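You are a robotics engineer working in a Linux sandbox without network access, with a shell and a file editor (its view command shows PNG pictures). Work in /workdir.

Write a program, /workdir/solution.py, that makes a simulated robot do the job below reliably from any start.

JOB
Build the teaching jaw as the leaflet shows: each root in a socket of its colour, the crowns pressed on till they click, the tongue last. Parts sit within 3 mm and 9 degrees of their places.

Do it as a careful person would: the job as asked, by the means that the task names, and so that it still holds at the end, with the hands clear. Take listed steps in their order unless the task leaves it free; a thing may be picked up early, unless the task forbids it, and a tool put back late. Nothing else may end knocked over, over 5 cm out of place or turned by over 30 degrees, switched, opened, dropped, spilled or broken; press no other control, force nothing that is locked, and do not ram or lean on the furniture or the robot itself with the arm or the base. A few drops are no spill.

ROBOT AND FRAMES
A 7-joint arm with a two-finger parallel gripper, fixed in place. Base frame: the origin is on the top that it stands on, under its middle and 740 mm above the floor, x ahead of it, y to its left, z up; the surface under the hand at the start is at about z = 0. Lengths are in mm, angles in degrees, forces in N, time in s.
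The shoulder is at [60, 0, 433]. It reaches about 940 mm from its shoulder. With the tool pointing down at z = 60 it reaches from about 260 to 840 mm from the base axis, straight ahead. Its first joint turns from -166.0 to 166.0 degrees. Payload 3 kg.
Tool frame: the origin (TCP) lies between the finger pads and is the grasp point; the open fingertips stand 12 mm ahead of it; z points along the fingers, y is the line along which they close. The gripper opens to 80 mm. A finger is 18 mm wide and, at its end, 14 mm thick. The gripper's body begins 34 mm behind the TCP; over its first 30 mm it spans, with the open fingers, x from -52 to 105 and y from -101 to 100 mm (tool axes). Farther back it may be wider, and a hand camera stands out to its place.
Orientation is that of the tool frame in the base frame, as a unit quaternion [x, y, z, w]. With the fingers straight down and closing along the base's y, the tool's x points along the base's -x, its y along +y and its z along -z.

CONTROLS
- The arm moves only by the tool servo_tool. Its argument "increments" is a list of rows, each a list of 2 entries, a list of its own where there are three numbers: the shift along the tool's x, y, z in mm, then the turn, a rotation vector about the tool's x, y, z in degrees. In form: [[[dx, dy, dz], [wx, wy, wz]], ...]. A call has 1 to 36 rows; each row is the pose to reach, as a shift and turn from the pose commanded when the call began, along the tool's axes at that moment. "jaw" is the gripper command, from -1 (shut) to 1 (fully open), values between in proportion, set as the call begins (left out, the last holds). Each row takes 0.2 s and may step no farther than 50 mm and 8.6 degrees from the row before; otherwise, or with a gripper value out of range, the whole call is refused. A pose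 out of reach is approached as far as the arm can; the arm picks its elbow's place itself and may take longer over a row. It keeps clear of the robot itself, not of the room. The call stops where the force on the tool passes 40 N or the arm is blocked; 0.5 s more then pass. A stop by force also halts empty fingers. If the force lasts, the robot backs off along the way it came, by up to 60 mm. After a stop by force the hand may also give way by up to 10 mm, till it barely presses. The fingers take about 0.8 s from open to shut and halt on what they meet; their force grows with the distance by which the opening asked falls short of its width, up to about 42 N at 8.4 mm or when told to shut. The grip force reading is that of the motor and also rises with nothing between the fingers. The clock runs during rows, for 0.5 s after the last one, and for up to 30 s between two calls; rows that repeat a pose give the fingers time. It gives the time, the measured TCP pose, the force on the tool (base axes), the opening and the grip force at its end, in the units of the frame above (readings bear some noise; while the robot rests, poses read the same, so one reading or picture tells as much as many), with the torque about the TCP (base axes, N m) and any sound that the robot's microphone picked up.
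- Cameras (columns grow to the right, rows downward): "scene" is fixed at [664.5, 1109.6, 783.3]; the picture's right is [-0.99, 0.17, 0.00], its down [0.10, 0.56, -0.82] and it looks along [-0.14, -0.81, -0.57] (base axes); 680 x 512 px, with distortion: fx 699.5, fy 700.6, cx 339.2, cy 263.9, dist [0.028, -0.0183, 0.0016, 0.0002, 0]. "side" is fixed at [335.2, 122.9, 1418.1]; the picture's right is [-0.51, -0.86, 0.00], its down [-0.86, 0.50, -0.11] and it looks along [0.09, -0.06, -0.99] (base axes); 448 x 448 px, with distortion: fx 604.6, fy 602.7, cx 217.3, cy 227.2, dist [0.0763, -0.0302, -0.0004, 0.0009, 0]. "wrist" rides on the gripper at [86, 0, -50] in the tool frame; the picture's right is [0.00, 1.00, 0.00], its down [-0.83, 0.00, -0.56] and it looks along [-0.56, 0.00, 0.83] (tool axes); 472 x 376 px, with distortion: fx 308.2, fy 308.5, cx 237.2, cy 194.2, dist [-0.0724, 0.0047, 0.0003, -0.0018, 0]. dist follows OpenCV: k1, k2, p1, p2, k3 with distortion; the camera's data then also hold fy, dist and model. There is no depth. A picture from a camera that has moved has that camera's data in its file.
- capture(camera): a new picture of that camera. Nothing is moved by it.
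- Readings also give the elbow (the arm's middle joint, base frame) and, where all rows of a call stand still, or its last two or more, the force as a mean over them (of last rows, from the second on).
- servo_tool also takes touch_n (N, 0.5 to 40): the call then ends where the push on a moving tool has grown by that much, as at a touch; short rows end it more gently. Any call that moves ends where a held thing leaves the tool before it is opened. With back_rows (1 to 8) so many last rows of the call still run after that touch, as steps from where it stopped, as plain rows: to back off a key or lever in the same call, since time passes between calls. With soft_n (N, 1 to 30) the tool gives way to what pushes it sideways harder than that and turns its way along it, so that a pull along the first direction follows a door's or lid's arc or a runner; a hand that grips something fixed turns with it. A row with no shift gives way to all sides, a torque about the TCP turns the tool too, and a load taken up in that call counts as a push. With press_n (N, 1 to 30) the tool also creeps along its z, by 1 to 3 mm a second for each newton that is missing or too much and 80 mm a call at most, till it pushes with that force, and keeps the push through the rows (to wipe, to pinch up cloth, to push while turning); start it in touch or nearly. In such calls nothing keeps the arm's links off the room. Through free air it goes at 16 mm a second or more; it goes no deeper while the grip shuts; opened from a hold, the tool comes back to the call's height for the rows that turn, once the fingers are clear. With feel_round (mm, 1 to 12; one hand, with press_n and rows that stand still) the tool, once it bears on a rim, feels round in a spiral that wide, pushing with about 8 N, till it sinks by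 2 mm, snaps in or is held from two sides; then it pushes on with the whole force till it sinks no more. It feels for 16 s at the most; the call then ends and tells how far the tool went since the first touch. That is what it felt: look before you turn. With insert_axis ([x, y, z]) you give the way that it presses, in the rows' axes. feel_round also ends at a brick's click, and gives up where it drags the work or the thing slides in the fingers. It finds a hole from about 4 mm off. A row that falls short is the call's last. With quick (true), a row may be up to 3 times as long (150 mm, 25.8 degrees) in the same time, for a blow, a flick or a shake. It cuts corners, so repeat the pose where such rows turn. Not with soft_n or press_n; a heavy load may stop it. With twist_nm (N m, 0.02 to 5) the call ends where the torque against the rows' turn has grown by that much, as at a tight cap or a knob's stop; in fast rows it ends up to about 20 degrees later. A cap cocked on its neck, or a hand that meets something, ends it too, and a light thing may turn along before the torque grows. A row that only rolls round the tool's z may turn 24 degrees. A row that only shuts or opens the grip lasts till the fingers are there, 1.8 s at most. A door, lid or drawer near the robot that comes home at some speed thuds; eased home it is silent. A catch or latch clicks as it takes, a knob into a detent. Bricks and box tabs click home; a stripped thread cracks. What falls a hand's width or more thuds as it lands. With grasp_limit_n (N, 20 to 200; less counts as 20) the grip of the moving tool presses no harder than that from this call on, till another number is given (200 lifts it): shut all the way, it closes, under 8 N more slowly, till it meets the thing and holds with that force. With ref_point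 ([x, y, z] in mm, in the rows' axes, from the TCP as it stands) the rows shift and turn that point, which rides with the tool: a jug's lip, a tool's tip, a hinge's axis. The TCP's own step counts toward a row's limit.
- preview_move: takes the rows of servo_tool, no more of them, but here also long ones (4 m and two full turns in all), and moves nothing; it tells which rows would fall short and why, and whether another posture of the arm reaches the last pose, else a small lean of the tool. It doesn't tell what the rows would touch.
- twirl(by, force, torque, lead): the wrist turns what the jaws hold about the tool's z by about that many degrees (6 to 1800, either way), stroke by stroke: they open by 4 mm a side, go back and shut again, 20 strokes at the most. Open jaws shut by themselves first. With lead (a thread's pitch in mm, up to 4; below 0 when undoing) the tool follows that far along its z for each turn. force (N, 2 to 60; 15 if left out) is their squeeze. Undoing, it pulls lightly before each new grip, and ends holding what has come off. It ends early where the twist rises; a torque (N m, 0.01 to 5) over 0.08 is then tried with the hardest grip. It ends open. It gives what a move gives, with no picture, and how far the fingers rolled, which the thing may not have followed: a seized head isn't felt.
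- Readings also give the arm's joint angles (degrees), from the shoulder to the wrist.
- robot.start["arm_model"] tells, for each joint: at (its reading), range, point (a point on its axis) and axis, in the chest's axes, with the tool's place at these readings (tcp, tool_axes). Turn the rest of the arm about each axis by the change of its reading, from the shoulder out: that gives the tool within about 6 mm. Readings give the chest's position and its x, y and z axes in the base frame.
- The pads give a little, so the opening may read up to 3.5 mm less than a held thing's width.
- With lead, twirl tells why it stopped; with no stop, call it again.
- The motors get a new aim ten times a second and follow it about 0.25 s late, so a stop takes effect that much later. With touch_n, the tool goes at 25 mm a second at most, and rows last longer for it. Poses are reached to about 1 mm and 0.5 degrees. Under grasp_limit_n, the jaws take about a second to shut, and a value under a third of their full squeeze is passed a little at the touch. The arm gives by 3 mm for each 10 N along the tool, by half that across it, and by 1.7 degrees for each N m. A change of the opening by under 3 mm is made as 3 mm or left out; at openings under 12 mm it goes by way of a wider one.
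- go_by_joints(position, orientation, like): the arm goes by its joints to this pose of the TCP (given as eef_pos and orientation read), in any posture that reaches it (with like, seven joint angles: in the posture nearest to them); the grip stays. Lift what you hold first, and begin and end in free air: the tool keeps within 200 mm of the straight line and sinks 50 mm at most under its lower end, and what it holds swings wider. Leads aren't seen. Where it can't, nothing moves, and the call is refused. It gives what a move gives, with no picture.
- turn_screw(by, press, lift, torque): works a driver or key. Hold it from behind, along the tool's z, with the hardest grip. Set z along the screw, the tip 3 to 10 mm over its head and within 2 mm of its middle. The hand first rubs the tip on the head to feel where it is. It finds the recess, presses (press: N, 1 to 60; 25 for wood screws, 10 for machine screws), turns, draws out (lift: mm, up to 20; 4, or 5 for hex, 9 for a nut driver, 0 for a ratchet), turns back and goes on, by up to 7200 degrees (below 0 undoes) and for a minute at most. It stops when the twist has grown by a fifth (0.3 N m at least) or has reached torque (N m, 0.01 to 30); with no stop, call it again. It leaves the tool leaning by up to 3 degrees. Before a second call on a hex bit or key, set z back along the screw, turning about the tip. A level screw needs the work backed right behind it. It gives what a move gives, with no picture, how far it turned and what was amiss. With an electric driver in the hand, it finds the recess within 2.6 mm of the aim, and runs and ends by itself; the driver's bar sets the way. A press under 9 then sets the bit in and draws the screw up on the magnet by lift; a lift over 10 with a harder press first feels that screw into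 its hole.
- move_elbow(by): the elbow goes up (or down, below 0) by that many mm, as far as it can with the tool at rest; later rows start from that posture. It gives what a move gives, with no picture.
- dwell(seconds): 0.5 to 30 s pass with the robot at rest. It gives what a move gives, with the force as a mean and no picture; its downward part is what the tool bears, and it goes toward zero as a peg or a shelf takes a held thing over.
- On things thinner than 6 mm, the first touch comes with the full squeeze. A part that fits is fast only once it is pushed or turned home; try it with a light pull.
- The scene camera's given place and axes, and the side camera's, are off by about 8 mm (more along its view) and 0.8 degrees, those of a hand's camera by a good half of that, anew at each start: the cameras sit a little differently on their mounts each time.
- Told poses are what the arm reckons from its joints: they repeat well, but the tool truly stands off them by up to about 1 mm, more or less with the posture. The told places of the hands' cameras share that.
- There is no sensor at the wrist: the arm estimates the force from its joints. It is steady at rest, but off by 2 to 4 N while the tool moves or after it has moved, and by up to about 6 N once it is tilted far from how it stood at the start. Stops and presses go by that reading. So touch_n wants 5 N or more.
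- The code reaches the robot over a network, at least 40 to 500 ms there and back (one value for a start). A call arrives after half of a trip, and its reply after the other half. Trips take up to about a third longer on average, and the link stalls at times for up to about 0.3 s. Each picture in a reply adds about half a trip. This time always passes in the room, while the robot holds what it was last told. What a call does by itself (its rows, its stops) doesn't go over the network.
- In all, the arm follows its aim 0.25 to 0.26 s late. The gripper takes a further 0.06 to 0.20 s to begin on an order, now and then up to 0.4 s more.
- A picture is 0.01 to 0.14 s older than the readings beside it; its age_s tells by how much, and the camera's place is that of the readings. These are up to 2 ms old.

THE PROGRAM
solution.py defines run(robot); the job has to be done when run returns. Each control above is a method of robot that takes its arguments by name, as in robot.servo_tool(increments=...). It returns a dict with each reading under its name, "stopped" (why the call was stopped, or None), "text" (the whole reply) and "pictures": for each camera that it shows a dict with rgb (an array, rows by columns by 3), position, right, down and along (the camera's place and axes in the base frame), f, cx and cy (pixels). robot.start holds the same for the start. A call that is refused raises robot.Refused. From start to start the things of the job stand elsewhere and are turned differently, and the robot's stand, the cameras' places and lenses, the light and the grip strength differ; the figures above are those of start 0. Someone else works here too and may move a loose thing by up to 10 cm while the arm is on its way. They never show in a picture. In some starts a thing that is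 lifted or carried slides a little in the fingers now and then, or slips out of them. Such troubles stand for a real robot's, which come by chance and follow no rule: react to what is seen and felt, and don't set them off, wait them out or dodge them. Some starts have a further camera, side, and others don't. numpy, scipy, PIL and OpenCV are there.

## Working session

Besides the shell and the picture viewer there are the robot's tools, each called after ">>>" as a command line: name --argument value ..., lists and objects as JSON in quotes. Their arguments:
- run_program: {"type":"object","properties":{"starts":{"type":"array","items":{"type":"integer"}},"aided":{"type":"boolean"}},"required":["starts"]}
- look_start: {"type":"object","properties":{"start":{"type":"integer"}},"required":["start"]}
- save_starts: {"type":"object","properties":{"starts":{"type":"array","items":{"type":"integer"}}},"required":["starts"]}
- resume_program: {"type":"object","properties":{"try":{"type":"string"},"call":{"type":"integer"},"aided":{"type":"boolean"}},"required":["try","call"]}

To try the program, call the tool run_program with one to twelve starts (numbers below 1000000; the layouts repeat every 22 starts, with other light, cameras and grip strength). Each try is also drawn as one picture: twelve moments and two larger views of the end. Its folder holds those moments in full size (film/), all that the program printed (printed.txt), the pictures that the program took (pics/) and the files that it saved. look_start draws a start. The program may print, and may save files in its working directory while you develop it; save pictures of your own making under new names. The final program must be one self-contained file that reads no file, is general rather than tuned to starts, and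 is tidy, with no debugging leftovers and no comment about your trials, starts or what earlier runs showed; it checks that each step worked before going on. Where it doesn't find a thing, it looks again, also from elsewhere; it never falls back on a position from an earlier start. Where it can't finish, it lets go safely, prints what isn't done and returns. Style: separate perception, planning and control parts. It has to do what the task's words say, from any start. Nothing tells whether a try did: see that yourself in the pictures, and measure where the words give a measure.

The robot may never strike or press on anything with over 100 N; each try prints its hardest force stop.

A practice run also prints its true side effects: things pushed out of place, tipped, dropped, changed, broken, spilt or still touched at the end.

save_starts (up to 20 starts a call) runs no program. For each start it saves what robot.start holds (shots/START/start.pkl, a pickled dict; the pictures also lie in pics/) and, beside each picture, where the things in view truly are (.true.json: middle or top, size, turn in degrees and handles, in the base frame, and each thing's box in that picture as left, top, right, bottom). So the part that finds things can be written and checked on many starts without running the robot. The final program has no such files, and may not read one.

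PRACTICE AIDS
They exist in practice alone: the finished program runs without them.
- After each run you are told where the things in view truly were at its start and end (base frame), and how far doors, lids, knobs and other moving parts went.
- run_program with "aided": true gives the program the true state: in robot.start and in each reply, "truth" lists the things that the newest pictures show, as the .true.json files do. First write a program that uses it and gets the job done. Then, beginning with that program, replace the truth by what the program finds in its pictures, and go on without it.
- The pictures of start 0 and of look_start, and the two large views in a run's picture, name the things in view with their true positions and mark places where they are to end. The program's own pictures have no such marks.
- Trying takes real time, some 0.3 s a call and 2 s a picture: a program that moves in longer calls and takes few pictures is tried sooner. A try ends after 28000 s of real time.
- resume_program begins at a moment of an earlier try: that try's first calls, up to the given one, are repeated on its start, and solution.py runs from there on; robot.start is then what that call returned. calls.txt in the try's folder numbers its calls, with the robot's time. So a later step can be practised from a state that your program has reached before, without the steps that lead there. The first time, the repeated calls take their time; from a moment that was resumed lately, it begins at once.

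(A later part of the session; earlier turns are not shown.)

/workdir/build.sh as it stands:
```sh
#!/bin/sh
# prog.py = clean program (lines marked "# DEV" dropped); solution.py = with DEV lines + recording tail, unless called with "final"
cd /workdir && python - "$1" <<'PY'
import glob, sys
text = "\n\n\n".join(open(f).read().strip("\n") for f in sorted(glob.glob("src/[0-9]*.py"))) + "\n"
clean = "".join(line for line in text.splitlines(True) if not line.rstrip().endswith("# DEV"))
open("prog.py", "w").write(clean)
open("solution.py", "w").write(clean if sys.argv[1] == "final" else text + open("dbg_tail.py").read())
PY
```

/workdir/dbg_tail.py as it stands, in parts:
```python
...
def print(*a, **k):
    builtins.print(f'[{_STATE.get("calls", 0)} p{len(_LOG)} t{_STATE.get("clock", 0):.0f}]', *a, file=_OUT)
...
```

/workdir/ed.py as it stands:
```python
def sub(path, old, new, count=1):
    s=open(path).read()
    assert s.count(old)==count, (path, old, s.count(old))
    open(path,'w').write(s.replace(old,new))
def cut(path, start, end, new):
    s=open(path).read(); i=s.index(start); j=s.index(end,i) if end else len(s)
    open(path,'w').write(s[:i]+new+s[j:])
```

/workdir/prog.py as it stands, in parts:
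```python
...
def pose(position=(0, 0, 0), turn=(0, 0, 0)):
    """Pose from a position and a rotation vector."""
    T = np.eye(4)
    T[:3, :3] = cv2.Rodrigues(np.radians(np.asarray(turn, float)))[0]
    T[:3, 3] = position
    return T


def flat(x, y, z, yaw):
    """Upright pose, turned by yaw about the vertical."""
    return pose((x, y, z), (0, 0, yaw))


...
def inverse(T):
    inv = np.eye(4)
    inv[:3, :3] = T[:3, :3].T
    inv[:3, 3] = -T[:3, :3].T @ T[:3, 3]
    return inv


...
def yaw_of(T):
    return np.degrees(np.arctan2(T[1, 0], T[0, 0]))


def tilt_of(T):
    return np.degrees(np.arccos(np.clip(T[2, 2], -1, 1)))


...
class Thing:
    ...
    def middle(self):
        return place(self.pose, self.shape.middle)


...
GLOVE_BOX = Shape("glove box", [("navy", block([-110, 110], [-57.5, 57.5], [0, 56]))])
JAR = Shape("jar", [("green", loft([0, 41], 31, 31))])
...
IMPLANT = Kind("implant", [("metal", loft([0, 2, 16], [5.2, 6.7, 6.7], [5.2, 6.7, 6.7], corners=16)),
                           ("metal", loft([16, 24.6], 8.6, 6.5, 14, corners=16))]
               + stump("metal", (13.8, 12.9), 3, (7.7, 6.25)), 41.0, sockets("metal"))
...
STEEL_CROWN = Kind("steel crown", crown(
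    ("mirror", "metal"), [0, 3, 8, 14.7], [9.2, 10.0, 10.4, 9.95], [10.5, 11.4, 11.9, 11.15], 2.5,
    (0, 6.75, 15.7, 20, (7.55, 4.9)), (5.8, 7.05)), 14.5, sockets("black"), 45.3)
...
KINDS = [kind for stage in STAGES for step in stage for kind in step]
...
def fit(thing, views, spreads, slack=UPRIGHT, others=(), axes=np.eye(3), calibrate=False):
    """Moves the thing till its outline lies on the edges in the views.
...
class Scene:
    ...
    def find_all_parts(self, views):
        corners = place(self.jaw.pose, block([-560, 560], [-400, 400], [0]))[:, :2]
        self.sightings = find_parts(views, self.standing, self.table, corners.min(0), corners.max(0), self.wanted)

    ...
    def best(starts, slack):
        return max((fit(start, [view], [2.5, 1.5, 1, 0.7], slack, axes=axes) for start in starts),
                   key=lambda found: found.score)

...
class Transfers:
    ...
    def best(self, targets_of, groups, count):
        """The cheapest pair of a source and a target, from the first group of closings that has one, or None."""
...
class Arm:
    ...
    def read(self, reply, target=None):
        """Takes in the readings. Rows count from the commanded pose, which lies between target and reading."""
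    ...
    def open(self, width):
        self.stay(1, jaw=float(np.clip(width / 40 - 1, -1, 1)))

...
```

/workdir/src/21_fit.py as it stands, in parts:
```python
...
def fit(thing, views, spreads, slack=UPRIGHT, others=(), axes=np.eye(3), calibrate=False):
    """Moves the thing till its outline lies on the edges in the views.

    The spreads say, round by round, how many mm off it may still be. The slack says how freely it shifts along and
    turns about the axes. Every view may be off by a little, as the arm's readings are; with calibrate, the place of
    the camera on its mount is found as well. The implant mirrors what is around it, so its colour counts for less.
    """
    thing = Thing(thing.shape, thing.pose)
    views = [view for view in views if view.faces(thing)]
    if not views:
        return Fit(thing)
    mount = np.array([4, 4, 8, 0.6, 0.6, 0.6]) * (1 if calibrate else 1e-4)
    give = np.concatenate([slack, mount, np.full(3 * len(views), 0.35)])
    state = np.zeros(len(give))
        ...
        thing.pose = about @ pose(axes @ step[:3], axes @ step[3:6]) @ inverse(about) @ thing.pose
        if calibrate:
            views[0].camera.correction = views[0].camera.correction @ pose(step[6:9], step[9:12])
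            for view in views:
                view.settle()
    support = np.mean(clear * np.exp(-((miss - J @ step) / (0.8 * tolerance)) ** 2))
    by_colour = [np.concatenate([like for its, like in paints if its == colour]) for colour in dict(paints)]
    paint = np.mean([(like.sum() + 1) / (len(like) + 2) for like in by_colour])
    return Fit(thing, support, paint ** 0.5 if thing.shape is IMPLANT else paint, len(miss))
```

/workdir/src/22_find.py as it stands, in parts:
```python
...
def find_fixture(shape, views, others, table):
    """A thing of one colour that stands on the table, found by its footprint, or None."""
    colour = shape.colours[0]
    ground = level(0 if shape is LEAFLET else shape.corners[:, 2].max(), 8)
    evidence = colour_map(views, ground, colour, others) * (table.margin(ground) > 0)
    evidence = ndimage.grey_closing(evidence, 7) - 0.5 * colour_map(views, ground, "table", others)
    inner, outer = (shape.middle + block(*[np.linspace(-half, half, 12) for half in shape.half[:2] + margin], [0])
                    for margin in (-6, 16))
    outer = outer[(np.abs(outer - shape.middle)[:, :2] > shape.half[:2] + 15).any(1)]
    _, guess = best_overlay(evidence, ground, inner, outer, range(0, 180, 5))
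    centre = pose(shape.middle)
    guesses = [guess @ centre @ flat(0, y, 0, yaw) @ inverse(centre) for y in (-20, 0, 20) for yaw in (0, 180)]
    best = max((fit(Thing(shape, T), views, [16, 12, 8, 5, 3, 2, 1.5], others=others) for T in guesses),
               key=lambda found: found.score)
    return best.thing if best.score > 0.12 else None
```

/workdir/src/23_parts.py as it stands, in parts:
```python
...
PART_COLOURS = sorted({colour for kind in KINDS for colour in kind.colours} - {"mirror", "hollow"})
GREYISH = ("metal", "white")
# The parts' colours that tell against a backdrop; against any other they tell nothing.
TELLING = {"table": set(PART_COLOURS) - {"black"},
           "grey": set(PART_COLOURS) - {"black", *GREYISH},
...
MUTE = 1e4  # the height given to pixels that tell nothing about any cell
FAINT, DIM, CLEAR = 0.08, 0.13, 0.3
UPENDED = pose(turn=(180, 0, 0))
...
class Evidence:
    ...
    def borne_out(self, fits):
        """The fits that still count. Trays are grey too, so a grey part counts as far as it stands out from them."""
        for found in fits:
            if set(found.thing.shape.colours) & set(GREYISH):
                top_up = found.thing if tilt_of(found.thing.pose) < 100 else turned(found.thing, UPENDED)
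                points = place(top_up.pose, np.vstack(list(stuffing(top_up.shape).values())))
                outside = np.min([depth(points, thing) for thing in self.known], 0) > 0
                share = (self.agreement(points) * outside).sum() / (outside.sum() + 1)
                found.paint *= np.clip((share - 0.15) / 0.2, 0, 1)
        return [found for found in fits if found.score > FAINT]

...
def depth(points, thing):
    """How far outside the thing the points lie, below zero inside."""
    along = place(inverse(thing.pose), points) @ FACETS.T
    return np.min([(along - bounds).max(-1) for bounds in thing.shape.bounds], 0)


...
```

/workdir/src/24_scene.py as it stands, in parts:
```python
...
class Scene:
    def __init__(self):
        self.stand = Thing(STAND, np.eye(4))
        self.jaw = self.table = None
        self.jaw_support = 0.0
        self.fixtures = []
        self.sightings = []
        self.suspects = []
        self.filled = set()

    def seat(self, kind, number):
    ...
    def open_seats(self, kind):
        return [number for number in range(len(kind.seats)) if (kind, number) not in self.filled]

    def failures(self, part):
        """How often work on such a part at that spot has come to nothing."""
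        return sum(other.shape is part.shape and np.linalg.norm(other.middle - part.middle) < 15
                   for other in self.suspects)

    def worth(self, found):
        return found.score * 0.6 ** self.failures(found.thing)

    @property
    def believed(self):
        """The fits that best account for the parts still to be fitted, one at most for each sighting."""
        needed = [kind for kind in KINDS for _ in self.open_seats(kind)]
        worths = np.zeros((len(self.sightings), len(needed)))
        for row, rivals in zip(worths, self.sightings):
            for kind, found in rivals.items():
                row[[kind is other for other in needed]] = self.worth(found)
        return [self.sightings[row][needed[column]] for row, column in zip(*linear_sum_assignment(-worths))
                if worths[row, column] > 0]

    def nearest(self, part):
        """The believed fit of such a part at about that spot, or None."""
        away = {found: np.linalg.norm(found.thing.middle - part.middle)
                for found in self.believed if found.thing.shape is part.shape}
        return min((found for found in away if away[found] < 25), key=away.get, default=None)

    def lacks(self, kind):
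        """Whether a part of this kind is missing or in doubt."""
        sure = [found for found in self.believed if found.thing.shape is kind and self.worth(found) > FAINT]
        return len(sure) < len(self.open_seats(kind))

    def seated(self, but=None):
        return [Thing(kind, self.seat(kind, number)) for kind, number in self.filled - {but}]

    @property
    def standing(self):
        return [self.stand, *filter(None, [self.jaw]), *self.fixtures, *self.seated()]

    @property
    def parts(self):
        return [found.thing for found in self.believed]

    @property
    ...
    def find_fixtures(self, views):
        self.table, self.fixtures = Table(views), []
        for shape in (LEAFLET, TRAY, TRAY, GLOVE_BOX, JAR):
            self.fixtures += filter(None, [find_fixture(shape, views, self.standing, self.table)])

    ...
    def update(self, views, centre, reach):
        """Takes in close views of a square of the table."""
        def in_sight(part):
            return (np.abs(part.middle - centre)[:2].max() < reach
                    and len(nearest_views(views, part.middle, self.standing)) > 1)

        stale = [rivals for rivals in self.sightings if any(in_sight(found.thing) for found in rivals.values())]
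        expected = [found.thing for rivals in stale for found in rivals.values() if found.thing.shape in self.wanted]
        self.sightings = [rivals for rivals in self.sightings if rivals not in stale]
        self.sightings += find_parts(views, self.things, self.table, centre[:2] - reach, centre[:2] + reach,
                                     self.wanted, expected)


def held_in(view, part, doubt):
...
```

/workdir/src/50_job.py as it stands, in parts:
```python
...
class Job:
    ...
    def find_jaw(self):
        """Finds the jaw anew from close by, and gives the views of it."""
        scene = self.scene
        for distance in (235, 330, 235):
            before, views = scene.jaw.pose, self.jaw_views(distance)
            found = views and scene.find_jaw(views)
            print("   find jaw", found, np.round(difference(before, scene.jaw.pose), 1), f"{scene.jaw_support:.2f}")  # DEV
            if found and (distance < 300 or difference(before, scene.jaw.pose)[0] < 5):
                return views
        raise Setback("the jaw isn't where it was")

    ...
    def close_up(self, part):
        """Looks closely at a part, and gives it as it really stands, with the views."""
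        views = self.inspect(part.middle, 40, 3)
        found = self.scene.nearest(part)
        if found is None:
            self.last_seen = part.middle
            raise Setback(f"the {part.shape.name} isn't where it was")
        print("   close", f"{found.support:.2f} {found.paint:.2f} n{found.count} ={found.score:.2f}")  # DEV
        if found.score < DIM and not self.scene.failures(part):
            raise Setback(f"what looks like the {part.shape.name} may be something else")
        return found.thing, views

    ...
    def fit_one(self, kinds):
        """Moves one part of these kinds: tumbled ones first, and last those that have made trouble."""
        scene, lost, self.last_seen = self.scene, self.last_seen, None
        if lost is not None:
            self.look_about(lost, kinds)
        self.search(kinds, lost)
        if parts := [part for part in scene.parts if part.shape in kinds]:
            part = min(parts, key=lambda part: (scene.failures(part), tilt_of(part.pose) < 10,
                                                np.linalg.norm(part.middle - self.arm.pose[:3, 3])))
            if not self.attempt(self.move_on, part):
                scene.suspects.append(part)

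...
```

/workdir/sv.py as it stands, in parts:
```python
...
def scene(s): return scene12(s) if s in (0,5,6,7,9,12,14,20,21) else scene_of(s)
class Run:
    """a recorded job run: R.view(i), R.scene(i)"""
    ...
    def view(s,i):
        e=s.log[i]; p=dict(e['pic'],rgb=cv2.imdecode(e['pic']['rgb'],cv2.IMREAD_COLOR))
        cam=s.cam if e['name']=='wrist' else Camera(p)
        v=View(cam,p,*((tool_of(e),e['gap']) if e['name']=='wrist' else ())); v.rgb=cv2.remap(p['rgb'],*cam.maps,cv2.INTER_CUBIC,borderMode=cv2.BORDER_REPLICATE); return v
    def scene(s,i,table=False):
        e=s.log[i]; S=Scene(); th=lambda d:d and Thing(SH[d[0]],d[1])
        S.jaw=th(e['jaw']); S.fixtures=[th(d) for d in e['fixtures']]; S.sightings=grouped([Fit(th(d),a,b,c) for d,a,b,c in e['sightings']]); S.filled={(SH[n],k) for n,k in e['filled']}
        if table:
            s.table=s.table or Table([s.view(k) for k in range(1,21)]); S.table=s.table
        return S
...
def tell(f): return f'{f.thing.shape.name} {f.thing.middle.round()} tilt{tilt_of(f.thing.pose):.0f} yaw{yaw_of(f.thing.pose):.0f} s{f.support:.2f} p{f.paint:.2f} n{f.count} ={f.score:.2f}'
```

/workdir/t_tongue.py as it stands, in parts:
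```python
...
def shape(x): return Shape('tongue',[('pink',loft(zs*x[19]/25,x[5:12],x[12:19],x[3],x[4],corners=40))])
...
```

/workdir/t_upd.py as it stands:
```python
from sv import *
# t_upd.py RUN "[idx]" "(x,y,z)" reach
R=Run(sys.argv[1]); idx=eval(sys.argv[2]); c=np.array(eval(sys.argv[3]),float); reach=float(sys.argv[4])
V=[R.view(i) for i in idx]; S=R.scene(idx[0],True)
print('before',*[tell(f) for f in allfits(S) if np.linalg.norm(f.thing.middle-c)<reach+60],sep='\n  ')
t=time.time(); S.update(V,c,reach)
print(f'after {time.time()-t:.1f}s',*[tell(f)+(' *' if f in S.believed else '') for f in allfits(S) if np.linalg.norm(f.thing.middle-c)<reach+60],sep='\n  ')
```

```bash
cd /workdir && export OMP_NUM_THREADS=1 && grep -nE "^(6[4-9]|14[7-9]|15[01]) " runs/023_start62/calls2.txt | cut -c1-330; grep -c "" runs/023_start62/calls.txt; grep -E "^ ?(67|149)\b" runs/023_start62/calls.txt | cut -c1-600; grep -l STOPPED runs/02[23]*/out.txt; sed -n 1,161p src/31_plan.py
```

```text
34:64 go_by_joints REFUSED [199.  75. 129.] [  8.  22.  -8. 162.  42.  59.  -5.] it found no way there; nothing moved
35:65 go_by_joints [221.1  87.  179. ] {} -> t147.0 [221.3, 87.6, 179.5] F[-1.7, -0.4, -2.0] gap80.1 gf0.1 - None q[9.4, 10.0, -9.5, 163.3, 37.7, 66.5, 3.5]
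36:66 go_by_joints REFUSED [199.  75. 129.] [  8.  22.  -8. 162.  42.  59.  -5.] it found no way there; nothing moved
37:67 servo_tool [[-38.8, -23.3, 33.3], [0.1, -0.0, -0.1]] {} -> t148.7 [201.5, 77.0, 133.5] F[-2.7, 0.1, 0.3] gap80.1 gf0.0 - None q[8.2, 20.7, -8.1, 162.4, 42.0, 59.8, -4.6]
38:68 servo_tool [[0, 0, 0], [0, 0, 0]] {'jaw': 1.0} -> t149.5 [201.4, 77.0, 133.7] F[-2.6, 0.2, 0.3] gap80.1 gf0.0 - None q[8.3, 20.6, -8.1, 162.4, 42.0, 59.8, -4.6]
39:69 go_by_joints [ 351.9 -121.3  118.4] {} -> t151.4 [351.5, -120.8, 118.3] F[-1.0, 1.3, 0.1] gap80.1 gf0.0 - None q[-21.1, 16.5, -1.4, 156.0, 6.8, 26.7, 0.8]
96:147 go_by_joints [236.2 121.2 157. ] {} -> t313.9 [236.6, 121.8, 156.8] F[-0.7, -1.0, -0.8] gap24.4 gf0.1 - None q[10.7, 6.7, 3.3, 167.1, 49.3, 48.7, 7.2]
97:148 go_by_joints REFUSED [206.  69. 132.] [  4.  11.   0. 171.  46.  44.  -2.] it found no way there; nothing moved
98:149 servo_tool [[-25.2, -59.3, 10.2], [0.0, -0.1, -0.1]] {} -> t315.6 [210.5, 75.7, 135.1] F[-0.1, 1.1, -0.7] gap24.4 gf0.0 - None q[6.7, 10.6, -0.8, 170.1, 46.7, 44.8, -0.8]
99:150 servo_tool [[0, 0, 0], [0, 0, 0]] {'jaw': -0.16500000000000004} -> t316.7 [210.6, 75.9, 135.1] F[0.5, 0.6, -0.4] gap33.4 gf0.1 - None q[6.8, 10.6, -0.8, 170.0, 46.3, 44.8, -0.7]
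100:151 go_by_joints [269.  114.6 156.9] {} -> t322.0 [268.8, 115.1, 157.1] F[1.6, 0.2, 0.9] gap33.4 gf0.1 - None q[28.2, 3.8, 0.8, 165.4, -0.8, 38.4, -180.1]
1434
67 151.5 s capture
149 323.3 s capture
runs/023_start62/out.txt
runs/023_start69/out.txt

# ======================================================================================
# Planning: room, routes and viewpoints
# ======================================================================================

TRANSIT_ROOM = 18
SIDESTEPS = np.array([place(flat(0, 0, 0, heading), step) for heading in range(0, 360, 60)
                      for step in ((60, 0, 25), (130, 0, 110))])


def downward(position, heading, lean=0.0):
    """Tool pose with the fingers down; the camera looks along the heading, and a lean tips the fingers that way."""
    return flat(*position, heading) @ pose(turn=(0, 180 - lean, 0))


def aimed(target, heading, pitch, distance):
    """Tool pose whose camera looks at the target from that distance, by pitch off the vertical."""
    return downward(target, heading, pitch - CAMERA_PITCH) @ pose(
        -CAMERA_MOUNT[:3, 3] - distance * CAMERA_MOUNT[:3, 2])


def carried(tools, balls):
    """The balls of the hand in the base frame, for each tool pose."""
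    centres = balls[..., :3] @ tools[..., :3, :3].swapaxes(-1, -2) + tools[..., None, :3, 3]
    return np.concatenate([centres, np.broadcast_to(balls[..., 3:], centres[..., :1].shape)], -1)


def room(balls, things, far=30):
    """Each ball's clearance from the table and the things; beyond far it isn't told."""
    centres, radii = balls[..., :3], balls[..., 3]
    gaps = np.minimum(centres[..., 2] - 1, radii + far)
    for thing in things:
        local = place(inverse(thing.pose), centres)
        near = (np.abs(local - thing.shape.middle) - thing.shape.half).max(-1) < gaps
        if near.any():
            along = local[near] @ FACETS.T
            gaps[near] = np.min([gaps[near]] + [(along - bounds).max(1) for bounds in thing.shape.bounds], 0)
    return gaps - radii


class Planner:
    def __init__(self, kinematics):
        self.kinematics = kinematics
        self.failed = []

    def failures_at(self, tool):
        """How often something has gone wrong with the tool at about this pose."""
        return sum(np.less(difference(tool, other), (12, 12)).all() for other in self.failed)

    def links(self, q):
        """The forearm and wrist as balls, for each posture."""
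        _, points, axes = self.kinematics.forward(q)
        elbow, wrist = points[:, 3], points[:, 5]
        centres = [elbow + share * (wrist - elbow) for share in (0, 0.3, 0.55, 0.8)]
        centres += [wrist + side * axes[:, 5] for side in (-60, 0, 60)]
        return np.dstack([np.stack(centres, 1), np.tile([80, 70, 70, 75, 62, 62, 62], (len(elbow), 1))])

    def reach(self, tools, things, near):
        """For each tool pose, its best posture and that posture's cost, infinite where there is none."""
        q, valid = self.kinematics.postures(tools)
        valid[valid] = room(self.links(q[valid]), things).min(1, initial=99) > 8
        cost = np.where(valid, self.kinematics.strain(q) + np.abs(q - near).max(2) / 250, np.inf)
        return q[np.arange(len(q)), cost.argmin(1)], cost.min(1)

    def waypoints(self, start, goal):
        """Postures above and beside the start and the goal, above the way between them, and tall ones."""
        seeds = np.repeat(start + np.array([[0], [0.5], [1]]) * (goal - start), 3, 0)
        tools = self.kinematics.forward(seeds)[0]
        outward = tools[:, :2, 3] - self.kinematics.shoulder[:2]
        rise = np.tile([50, 120, 220], 3)
        radius = np.linalg.norm(outward, axis=1)
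        tools[:, :2, 3] += unit(outward) * np.clip(radius.clip(380, 700) - radius, -rise / 2, rise / 2)[:, None]
        tools[:, 2, 3] += rise
        ends = np.repeat([start, goal], len(SIDESTEPS), 0)
        beside = self.kinematics.forward(ends)[0]
        beside[:, :3, 3] += np.tile(SIDESTEPS, (2, 1))
        q, valid = self.kinematics.solve(np.vstack([tools, beside]), np.vstack([seeds, ends]))
        facing = np.degrees(np.arctan2(outward[:, 1], outward[:, 0]))
        tall = [(facing[k], -8, 0, 138, 0, 50, seeds[k, 6]) for k in (0, 3, 6)]
        return np.vstack([q[valid], tall])

    def viewpoints(self, tools, spots, count, views, things, occluders, camera, start, hand):
        """Yields (tool, posture) for the candidates that add the most new sight of the spots, best first."""
        def sight(cameras):
            rays = (spots - cameras[:, None, :3, 3])
            local = rays @ cameras[:, :3, :3]
            pixels = (local @ camera.K.T)[..., :2] / local[..., 2:].clip(1)
            framed = ((pixels > 25) & (pixels < (camera.size[0] - 25, FINGER_ROW))).all(2) & (local[..., 2] > 1)
            for k in np.flatnonzero(framed.any(1)):
                framed[k, framed[k]] = ~hidden(cameras[k, :3, 3], spots[framed[k]], occluders)
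            return unit(rays), framed * np.minimum(1, sharp / np.linalg.norm(rays, axis=2)) ** 1.5

        tools = tools[room(carried(tools, hand), things).min(1) > TRANSIT_ROOM]
        if not len(tools):
            return
        q, cost = self.reach(tools, things, start)
        tools, q = tools[np.isfinite(cost)], q[np.isfinite(cost)]
        if not len(tools):
            return
        sharp = 1.2 * (tools @ CAMERA_MOUNT)[:, 2, 3].min()
        directions, worth = sight(np.array([*(tools @ CAMERA_MOUNT), *(view.pose for view in views)]))
        chosen = list(range(len(tools), len(worth)))
        for _ in range(count):
            alike = np.exp((np.einsum("csk,psk->cps", directions[:len(tools)], directions[chosen]) - 1) / 0.25)
            gain = (worth[:len(tools)] / (0.5 + ((0.15 + alike) * worth[chosen]).sum(1)) ** 2).sum(1)
            gain /= 1 + 0.5 * self.kinematics.strain(q) + np.abs(q - start).max(1) / 400
            gain[[k for k in chosen if k < len(tools)]] = 0
            if gain.max() <= 0:
                return
            chosen.append(gain.argmax())
            start = q[chosen[-1]]
            yield tools[chosen[-1]], start


class Roadmap:
    """Postures between which the arm may swing: the start, the goal, waypoints and where it has lately been."""
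    START, GOAL = 0, 1

    def __init__(self, planner, start, goal, trail, hand, things):
        self.planner, self.hand, self.things = planner, hand, things
        vias = np.vstack([planner.waypoints(start, goal), *trail])
        self.stops = np.vstack([start, goal, vias[self.survey(vias)[0] > 8]])
        self.costs = np.abs(self.stops[:, None] - self.stops).sum(2) + 60
        self.strays = {}

    def survey(self, q):
        """The arm's clearance and the tool's position at each posture."""
        tools = self.planner.kinematics.forward(q)[0]
        balls = np.hstack([carried(tools, self.hand), self.planner.links(q)])
        return room(balls, self.things).min(1), tools[:, :3, 3]

    def stray(self, a, b):
        """How far a leg strays from the straight line; infinite if it isn't free."""
        if (a, b) not in self.strays:
            change = self.stops[b] - self.stops[a]
            share = np.linspace(0, 1, int(np.abs(change).max() / 2) + 6)[:, None]
            gaps, path = self.survey(self.stops[a] + share * change)
            gone, left = (np.linalg.norm(path - end, axis=1) for end in path[[0, -1]])
            needed = np.minimum(gaps[0] - 1 + 0.15 * gone, gaps[-1] - 1 + 0.15 * left).clip(max=TRANSIT_ROOM)
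            free = (gaps >= needed).all() and min(path[0, 2], path[-1, 2]) - path[:, 2].min() < 40
            stray = np.linalg.norm(path - path[0] - share * (path[-1] - path[0]), axis=1).max()
            self.strays[a, b] = self.strays[b, a] = stray if free else np.inf
        return self.strays[a, b]

    def straight(self, a, b):
        """Whether a leg is so short that a straight move does as well."""
        return self.stray(a, b) < 8 and np.abs(self.stops[b] - self.stops[a]).max() < 35

    def close(self, a, b):
        self.costs[a, b] = self.costs[b, a] = np.inf

    def after(self, here):
        """The next stop on the shortest free way to the goal, or None."""
        while (toward := dijkstra(self.costs, indices=self.GOAL, return_predecessors=True)[1])[here] >= 0:
            stop = here
            while stop != self.GOAL and self.stray(stop, toward[stop]) < 180:
                stop = toward[stop]
            if stop == self.GOAL:
                return toward[here]
            self.close(stop, toward[stop])
        return None
```

```bash
cd /workdir && export OMP_NUM_THREADS=1 && cat > t_ed.py <<'EOF'
from ed import *
sub('src/21_fit.py','''the camera on its mount is found as well. The implant mirrors what is around it, so its colour counts for less.''','''the camera on its mount is found as well. Bare metal mirrors what is around it, so its colour counts for less.''')
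sub('src/21_fit.py','paint ** 0.5 if thing.shape is IMPLANT else paint','paint ** 0.5 if thing.shape in (IMPLANT, STEEL_CROWN) else paint')
cut('src/22_find.py','    centre = pose(shape.middle)\n    guesses =','    return best.thing if best.score > 0.12 else None\n','@@')
s=open('src/22_find.py').read(); print(repr(s[s.index('@@')-80:]))
EOF
cat ed.py; cp src/22_find.py /tmp/22.bak; python t_ed.py
```

```text
def sub(path, old, new, count=1):
    s=open(path).read()
    assert s.count(old)==count, (path, old, s.count(old))
    open(path,'w').write(s.replace(old,new))
def cut(path, start, end, new):
    s=open(path).read(); i=s.index(start); j=s.index(end,i) if end else len(s)
    open(path,'w').write(s[:i]+new+s[j:])
']\n    _, guess = best_overlay(evidence, ground, inner, outer, range(0, 180, 5))\n@@    return best.thing if best.score > 0.12 else None\n\n'
```

```bash
cd /workdir && export OMP_NUM_THREADS=1 && cat > t_ed.py <<'EOF'
from ed import *
sub('src/22_find.py','''@@    return best.thing if best.score > 0.12 else None
''','''    centre = pose(shape.middle)
    for shifts in (itertools.product([0], (-20, 0, 20), (0, 180)),
                   itertools.product((-25, 25), (-25, 25), (-60, -40, -20, 20, 40, 60))):
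        guesses = [guess @ centre @ flat(x, y, 0, yaw) @ inverse(centre) for x, y, yaw in shifts]
        best = max((fit(Thing(shape, T), views, [16, 12, 8, 5, 3, 2, 1.5], others=others) for T in guesses),
                   key=lambda found: found.score)
        if best.score > 0.12:
            return best.thing
    return None
''')
p='src/24_scene.py'
sub(p,'''        self.suspects = []
''','''        self.suspects = []
        self.gone = []
''')
sub(p,'''    def worth(self, found):
        return found.score * 0.6 ** self.failures(found.thing)
''','''    def worth(self, found):
        """How far a fit is trusted. The edges and shadows on other things easily pass for a tumbled grey part."""
        part = found.thing
        dubious = (part.shape in GREY_KINDS and tilt_of(part.pose) > 10
                   and any(depth(part.middle, thing) < 22 for thing in [self.jaw, *self.fixtures]))
        return found.score * 0.6 ** self.failures(part) * (0.5 if dubious else 1)
''')
cut(p,'    def nearest(self, part):','    def seated(','''    def nearest(self, part):
        """The fit of such a part at about that spot; None if there is none, or it is more likely something else."""
        believed = self.believed
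        fits = [max(rivals.values(), key=lambda found: (found in believed, found.score)) for rivals in self.sightings]
        return max((found for found in fits
                    if found.thing.shape is part.shape and np.linalg.norm(found.thing.middle - part.middle) < 25),
                   key=self.worth, default=None)

    def lacks(self, kind, needed=FAINT):
        """Whether a part of this kind is missing or in doubt."""
        sure = [found for found in self.believed if found.thing.shape is kind and self.worth(found) > needed]
        return len(sure) < len(self.open_seats(kind))

    def take_clue(self, kinds):
        """A spot from which one of these kinds has gone without turning up again, or None."""
        for found in sorted(self.gone, key=lambda found: -found.score):
            if found.thing.shape in kinds and self.lacks(found.thing.shape, FAIR):
                self.gone.remove(found)
                return found.thing.middle
        return None

''')
sub(p,'''        stale = [rivals for rivals in self.sightings if any(in_sight(found.thing) for found in rivals.values())]
''','''        before = self.believed
        stale = [rivals for rivals in self.sightings if any(in_sight(found.thing) for found in rivals.values())]
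''')
sub(p,'''                                     self.wanted, expected)
''','''                                     self.wanted, expected)
        self.gone += [found for found in before if self.worth(found) > DIM and self.nearest(found.thing) is None]
''')
p='src/23_parts.py'
sub(p,'''GREYISH = ("metal", "white")
''','''GREYISH = ("metal", "white")
GREY_KINDS = [kind for kind in KINDS if set(kind.colours) & set(GREYISH)]
''')
sub(p,'if set(found.thing.shape.colours) & set(GREYISH):','if found.thing.shape in GREY_KINDS:')
sub(p,'FAINT, DIM, CLEAR = 0.08, 0.13, 0.3','FAINT, DIM, FAIR, CLEAR = 0.08, 0.13, 0.22, 0.3  # scores of fits')
p='src/50_job.py'
sub(p,'''        if found is None:
            self.last_seen = part.middle
''','''        if found is None:
''')
sub(p,'''        scene, lost, self.last_seen = self.scene, self.last_seen, None
''','''        scene = self.scene
        lost, self.last_seen = scene.take_clue(kinds) if self.last_seen is None else self.last_seen, None
''')
EOF
python t_ed.py && ./build.sh && python t_lint.py; cat > t_tmp.py <<'EOF'
from sv import *
for name,lo in (('023_start63',1),('023_start68',1),('023_start62',275-26),('023_start62',498-26)):
    R=Run(name)
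    V=[R.view(i) for i in range(lo,lo+20)]; S=R.scene(lo+27); t=time.time(); S.find_fixtures(V)
    print(name,f'{time.time()-t:.0f}s',[(t.shape.name,t.middle.round(),round(yaw_of(t.pose))) for t in S.fixtures if t.shape in (GLOVE_BOX,JAR)])
EOF
python t_tmp.py
```

```text
lines 2383 long [] 3 blank 0 prints 3
unused numpy 12
undefined set()
023_start63 7s [('glove box', array([999., 217.,  28.]), 51), ('jar', array([ 389., -404.,   20.]), 17)]
023_start68 6s [('glove box', array([962., 253.,  28.]), 51), ('jar', array([ 354., -367.,   20.]), 20)]
023_start62 10s [('glove box', array([962., 253.,  28.]), 51), ('jar', array([ 354., -368.,   20.]), 80)]
023_start62 9s [('glove box', array([962., 253.,  28.]), 51), ('jar', array([ 354., -368.,   20.]), -125)]
```

```bash
cd /workdir && export OMP_NUM_THREADS=1 && cat > t_ed.py <<'EOF'
from ed import *
p='src/24_scene.py'
cut(p,'    def worth(self, found):','    @property\n    def believed','''    def credit(self, found):
        """How far a fit is trusted. The edges and shadows on other things easily pass for a tumbled grey part."""
        part = found.thing
        dubious = (part.shape in GREY_KINDS and tilt_of(part.pose) > 10
                   and any(depth(part.middle, thing) < 22 for thing in [self.jaw, *self.fixtures]))
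        return found.score * (0.5 if dubious else 1)

    def worth(self, found):
        return self.credit(found) * 0.6 ** self.failures(found.thing)

''')
sub(p,'if self.worth(found) > DIM and self.nearest','if self.credit(found) > DIM and self.nearest')
EOF
python t_ed.py && ./build.sh && python t_lint.py; cat t_seat5.py; cat t_surv.py
```

```text
lines 2386 long [] 3 blank 0 prints 3
unused numpy 12
undefined set()
"""Scene.seating on the 6-view looks (present and absent)"""
from sv import *
import re, prog
UNDER={c:s for s,c in CROWN_OF.items()}
import collections
G=collections.defaultdict(list)
for name in sys.argv[1:]:
    R=Run(name)
    for l in open(f'runs/{name}/out.txt'):
        p=re.search(r' p(\d+)',l); p=p and int(p.group(1))
        if 'find jaw True' in l or '] survey' in l:
            S=R.scene(min(p,len(R.log)-1)); S.jaw_support=float(l.split()[-1])
            S.filled=R.scene(p-1).filled; V=[R.view(k) for k in range(p-6,p)]
            for kind in KINDS:
                n=0
                if (CROWN_OF.get(kind),0) in S.filled or (kind in UNDER and (UNDER[kind],0) not in S.filled): continue
                part,home=S.seating(kind,n,V); pres=(kind,n) in S.filled
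                bare=Thing(vacancy(kind,n),S.jaw.pose); e=fit(bare,V,[1,.8],FIXED,[t for t in [S.jaw,*S.fixtures,*S.seated((kind,n))] if not overlap(t,bare)])
                G[kind.name,pres].append(e.plainness/S.jaw_support)
                if home!=pres or (part is not None)!=pres: print('WRONG',name,p,kind.name,pres,home,part is not None)
            if name=='022_start48' and p>150: break
for k in sorted(G): print(k,len(G[k]),np.round([min(G[k]),max(G[k])],2))
"""survey of recorded job runs against the truth"""
from sv import *
import collections
K={'model '+k.name:k for k in KINDS}
for name in sys.argv[1:]:
    R=Run(name); n=next(i for i,e in enumerate(R.log) if e['sightings']); S=R.scene(n,True); V=[R.view(i) for i in range(1,n)]
    t0=time.time(); S.find_all_parts(V); dt=time.time()-t0; P=S.believed
    T={}
    for src in [R.L['start'].get('truth')]+[e['truth'] for e in R.log[:n]]:
        for t in ((src['things'] if isinstance(src,dict) else src) or []):
            if t['name'] in K: T.setdefault((t['name'],tuple(np.round(np.array(t['centre'])/5))),t)
    T=list(T.values()); used=set(); bad=[]
    for p in P:
        d=[np.linalg.norm(p.thing.middle-t['centre']) for t in T]; k=int(np.argmin(d)); t=T[k]
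        if d[k]<15:
            used.add(k)
            if K[t['name']] is not p.thing.shape or d[k]>4 or abs(tilt_of(p.thing.pose)-t['tilt'])>8: bad.append(f'  BAD {tell(p)} true {t["name"]} d{d[k]:.1f} tilt{t["tilt"]}')
        elif tilt_of(p.thing.pose)>5 or p.score<.17: bad.append('  ODD '+tell(p))
    bad+=[f'  MISS {t["name"]} {t["centre"]} tilt{t["tilt"]}' for k,t in enumerate(T) if k not in used]
    cnt=collections.Counter(p.thing.shape for p in P)
    print(name,f'{dt:.0f}s',len(allfits(S)),'dropped',sorted([float(round(p.score,2)) for p in allfits(S) if p not in P])[::-1][:4],'min',round(min(p.score for p in P),2),{k.name:cnt[k] for k in KINDS if cnt[k]!=len(k.seats)},*bad,sep=' ' if not bad else '\n'); sys.stdout.flush()
```

```bash
cd /workdir && export OMP_NUM_THREADS=1 && (timeout 560 python t_surv.py 023_start62 023_start48 023_start64 023_start70 > /tmp/a.txt 2>&1 & timeout 560 python t_seat5.py 022_start48 023_start48 023_start62 023_start64 023_start70 023_start54 2>&1 | grep -v "   seating" > /tmp/b.txt; wait); cut -c1-200 /tmp/a.txt | head -30; cut -c1-200 /tmp/b.txt | head -40
```

```text
023_start62
141s
22
dropped
[0.09, 0.09]
min
0.13
{}
  ODD steel crown [828. 310.   8.] tilt7 yaw96 s0.37 p0.69 n188 =0.21
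023_start48
145s
22
dropped
[0.26, 0.09]
min
0.09
{}
  ODD steel crown [785.  95.  16.] tilt64 yaw-13 s0.29 p0.43 n224 =0.10
023_start64 123s 25 dropped [0.14, 0.1, 0.09, 0.09] min 0.09 {}
023_start70 120s 22 dropped [0.13, 0.1] min 0.19 {}
('canine', False) 6 [0.78 1.14]
('canine', True) 29 [0.35 0.56]
('gold crown', False) 6 [0.95 1.27]
('gold crown', True) 21 [0.28 0.42]
('implant', False) 8 [0.54 0.85]
('implant', True) 6 [0.28 0.45]
('incisor', False) 6 [0.42 0.8 ]
('incisor', True) 29 [0.31 0.51]
('molar', False) 6 [0.71 0.99]
('molar', True) 29 [0.21 0.34]
('molar stump', False) 8 [0.42 0.76]
('molar stump', True) 6 [0.35 0.47]
('premolar', False) 6 [0.82 0.99]
('premolar', True) 29 [0.31 0.47]
('premolar stump', False) 8 [0.42 0.71]
('premolar stump', True) 18 [0.24 0.46]
('steel crown', False) 18 [0.83 1.27]
('steel crown', True) 9 [0.24 0.34]
('tongue', False) 31 [0.58 0.81]
('tongue', True) 4 [0.16 0.26]
('white crown', False) 6 [0.43 0.71]
('white crown', True) 21 [0.23 0.37]
('wisdom tooth', False) 7 [1.02 1.15]
('wisdom tooth', True) 28 [0.21 0.31]
```

```bash
cd /workdir && export OMP_NUM_THREADS=1 && cat > t_tmp.py <<'EOF'
from sv import *
R=Run('023_start48'); n=next(i for i,e in enumerate(R.log) if e['sightings']); S=R.scene(n,True); V=[R.view(i) for i in range(1,n)]
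S.find_all_parts(V); P=S.believed
for r in S.sightings:
    if any(f not in P or f.score<.2 for f in r.values()): print(*[tell(f)+(' *' if f in P else '') for f in r.values()],sep=' | ')
print([l for l in open('runs/023_start48/out.txt') if 'steel crown [' in l])
EOF
python t_tmp.py; python t_upd.py 023_start62 "[171,172,173]" "(828,310,8)" 70
```

```text
white crown [1018.  225.   18.] tilt44 yaw-104 s0.47 p0.81 n91 =0.26
premolar stump [ 392. -180.   19.] tilt0 yaw32 s0.42 p0.52 n364 =0.20 *
molar [443. 231.  23.] tilt0 yaw-115 s0.35 p0.60 n465 =0.19 *
incisor [ 245. -285.   25.] tilt0 yaw62 s0.37 p0.58 n287 =0.19 *
canine [ 391. -357.   26.] tilt0 yaw20 s0.32 p0.64 n315 =0.18 *
steel crown [785.  95.  16.] tilt64 yaw-13 s0.29 p0.43 n224 =0.10 *
incisor [ 182. -109.   29.] tilt0 yaw-138 s0.28 p0.38 n257 =0.09 *
steel crown [ 232. -644.   10.] tilt0 yaw69 s0.16 p0.90 n67 =0.09
['[500 p143 t1014] steel crown [785.9  94.    9.9] yaw 136 tilt 0 lean0 askew0 roll0 w23.6+9 tcp[ 0.  0. 14.] tools 0->0 cost1.8 seat0 z45\n']
before
  steel crown [828. 310.   8.] tilt7 yaw96 s0.37 p0.44 n189 =0.14
after 1.6s
  steel crown [828. 310.  10.] tilt0 yaw35 s0.45 p0.59 n161 =0.21 *
```

```bash
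cd /workdir && cat src/00_head.py src/30_kin.py && cat build.sh
```

```text
"""Builds the teaching jaw: roots into their sockets, crowns pressed on, the tongue last.

The file has five parts: the kit's shapes, perception, planning, control and the job itself.
Lengths are in mm, angles in degrees, and poses are 4 x 4 matrices in the base frame.
"""
import copy
import functools
import itertools
from dataclasses import dataclass, replace

import cv2
import numpy as np
from scipy import ndimage
from scipy.optimize import linear_sum_assignment
from scipy.sparse.csgraph import dijkstra
from scipy.spatial import ConvexHull
from scipy.spatial.transform import Rotation

UP = np.array([0.0, 0.0, 1.0])


def pose(position=(0, 0, 0), turn=(0, 0, 0)):
    """Pose from a position and a rotation vector."""
    T = np.eye(4)
    T[:3, :3] = cv2.Rodrigues(np.radians(np.asarray(turn, float)))[0]
    T[:3, 3] = position
    return T


def flat(x, y, z, yaw):
    """Upright pose, turned by yaw about the vertical."""
    return pose((x, y, z), (0, 0, yaw))


def shifted(T, by):
    """The pose moved along the base axes."""
    return pose(by) @ T


def inverse(T):
    inv = np.eye(4)
    inv[:3, :3] = T[:3, :3].T
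    inv[:3, 3] = -T[:3, :3].T @ T[:3, 3]
    return inv


def place(T, points):
    return np.asarray(points, float) @ T[:3, :3].T + T[:3, 3]


def turn_of(T):
    return Rotation.from_matrix(T[:3, :3]).as_rotvec(degrees=True)


def yaw_of(T):
    return np.degrees(np.arctan2(T[1, 0], T[0, 0]))


def tilt_of(T):
    return np.degrees(np.arccos(np.clip(T[2, 2], -1, 1)))


def difference(A, B):
    """Distance and angle between two poses."""
    D = inverse(A) @ B
    return np.linalg.norm(D[:3, 3]), np.linalg.norm(turn_of(D))


def between(A, B, share):
    D = inverse(A) @ B
    return A @ pose(share * D[:3, 3], share * turn_of(D))


def wrap(angle, period=360):
    return (angle + period / 2) % period - period / 2


def unit(v):
    return v / np.maximum(np.linalg.norm(v, axis=-1, keepdims=True), 1e-9)


def lattice(*axes):
    return np.stack(np.meshgrid(*axes, indexing="ij"), -1)


# ======================================================================================
# Planning: kinematics
# ======================================================================================

class Kinematics:
    """Forward and inverse kinematics from the robot's own description, for batches of postures."""

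    def __init__(self, start):
        model = start["arm_model"]
        chest = np.eye(4)
        chest[:3, :3] = np.transpose(start["chest axes"])
        chest[:3, 3] = start["chest position"]
        self.home = np.array(model["at"], float)
        self.low, self.high = np.transpose(model["range"])
        self.points = place(chest, model["point"])
        self.axes = unit(np.array(model["axis"]) @ chest[:3, :3].T)
        self.tool = np.eye(4)
        self.tool[:3, :3] = Rotation.from_matrix(chest[:3, :3] @ np.transpose(model["tool_axes"])).as_matrix()
        self.tool[:3, 3] = place(chest, model["tcp"])
        self.shoulder = self.points[1]
        self.length = np.linalg.norm(np.diff(self.points[[1, 3, 5]], axis=0), axis=1).sum()
        self.wrist = place(inverse(self.tool), self.points[5])
        self.cross = np.array([np.cross(np.eye(3), axis) for axis in self.axes])

    def forward(self, q):
        """Tool poses, joint points and joint axes for postures q (n x 7)."""
        angle = np.radians(np.atleast_2d(q) - self.home)
        R, t = np.tile(np.eye(3), (len(angle), 1, 1)), np.zeros((len(angle), 3))
        points, axes = [], []
        for a, point, axis, K in zip(angle.T[:, :, None, None], self.points, self.axes, self.cross):
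            points.append(R @ point + t)
            axes.append(R @ axis)
            R = R @ (np.eye(3) + np.sin(a) * K + (1 - np.cos(a)) * (K @ K))
            t = points[-1] - R @ point
        T = np.tile(np.eye(4), (len(angle), 1, 1))
        T[:, :3, :3], T[:, :3, 3] = R @ self.tool[:3, :3], R @ self.tool[:3, 3] + t
        return T, np.stack(points, 1), np.stack(axes, 1)

    def spare(self, tools):
        """By how much the arm is longer than it must be for these tool poses; the wrist circles the tool's axis."""
        x, y, z = np.einsum("ni,nij->jn", self.shoulder - tools[:, :3, 3], tools[:, :3, :3])
        return self.length - np.hypot(np.hypot(x, y) - np.hypot(*self.wrist[:2]), z - self.wrist[2])

    def solve(self, targets, seeds, rounds=45):
        """Postures near the seeds that reach the targets, and which of them do."""
        low, high = self.low + 2, self.high - 2
        q = np.clip(seeds, low, high)
        for k in range(rounds + 1):
            T, points, axes = self.forward(q)
            turn = Rotation.from_matrix(targets[:, :3, :3] @ T[:, :3, :3].transpose(0, 2, 1)).as_rotvec()
            error = np.c_[targets[:, :3, 3] - T[:, :3, 3], 200 * turn]
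            size = np.linalg.norm(error, axis=1)
            if k == rounds or size.max() < 0.05:
                break
            J = np.concatenate([np.cross(axes, T[:, None, :3, 3] - points), 200 * axes], 2)
            freedom = np.clip(np.minimum(q - low, high - q) / 12, 0.02, 1)[:, :, None]
            damping = (20 + 6 * size)[:, None, None] * np.eye(6)
            step = (freedom * J) @ np.linalg.solve(J.transpose(0, 2, 1) @ (freedom * J) + damping, error[..., None])
            step = np.degrees(step[..., 0])
            q = np.clip(q + step / np.maximum(1, np.abs(step).max(1, keepdims=True) / 15), low, high)
        return q, size < 0.6

    def postures(self, targets):
        """Several postures for each target (n x m x 7), elbow up or swung aside, and which are valid."""
        targets = np.asarray(targets)
        offset = targets[:, :3, 3] - self.shoulder
        azimuth = np.degrees(np.arctan2(offset[:, 1], offset[:, 0]))
        heading = np.degrees(np.arctan2(targets[:, 0, 1], targets[:, 1, 1]))
        stretch = np.clip((np.hypot(offset[:, 0], offset[:, 1]) - 300) / 500, 0, 1)
        middle = (self.low[6] + self.high[6]) / 2
        seeds = []
        for swing, twist in ((0, 0), (35, 0), (-35, 0), (0, 70), (0, -70)):
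            roll = middle + wrap(azimuth + heading + twist - middle)
            seeds.append(np.c_[azimuth - swing * 0.7, 15 + 45 * stretch, swing + 0 * roll, 155 - 85 * stretch,
                               twist + 0 * roll, 15 + 35 * stretch, roll])
        seeds = np.stack(seeds, 1)
        q, valid = self.solve(np.repeat(targets, seeds.shape[1], 0), seeds.reshape(-1, 7))
        return q.reshape(seeds.shape), valid.reshape(seeds.shape[:2])

    def strain(self, q):
        """How awkward postures are: near a joint's end, or with the elbow or forearm twisted."""
        room = np.minimum(q - self.low, self.high - q)
        return (np.clip(1 - room / 15, 0, 1) ** 2).sum(-1) + (np.abs(q[..., 2]) + 0.7 * np.abs(q[..., 4])) / 100


#!/bin/sh
# prog.py = clean program (lines marked "# DEV" dropped); solution.py = with DEV lines + recording tail, unless called with "final"
cd /workdir && python - "$1" <<'PY'
import glob, sys
text = "\n\n\n".join(open(f).read().strip("\n") for f in sorted(glob.glob("src/[0-9]*.py"))) + "\n"
clean = "".join(line for line in text.splitlines(True) if not line.rstrip().endswith("# DEV"))
open("prog.py", "w").write(clean)
open("solution.py", "w").write(clean if sys.argv[1] == "final" else text + open("dbg_tail.py").read())
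PY
```

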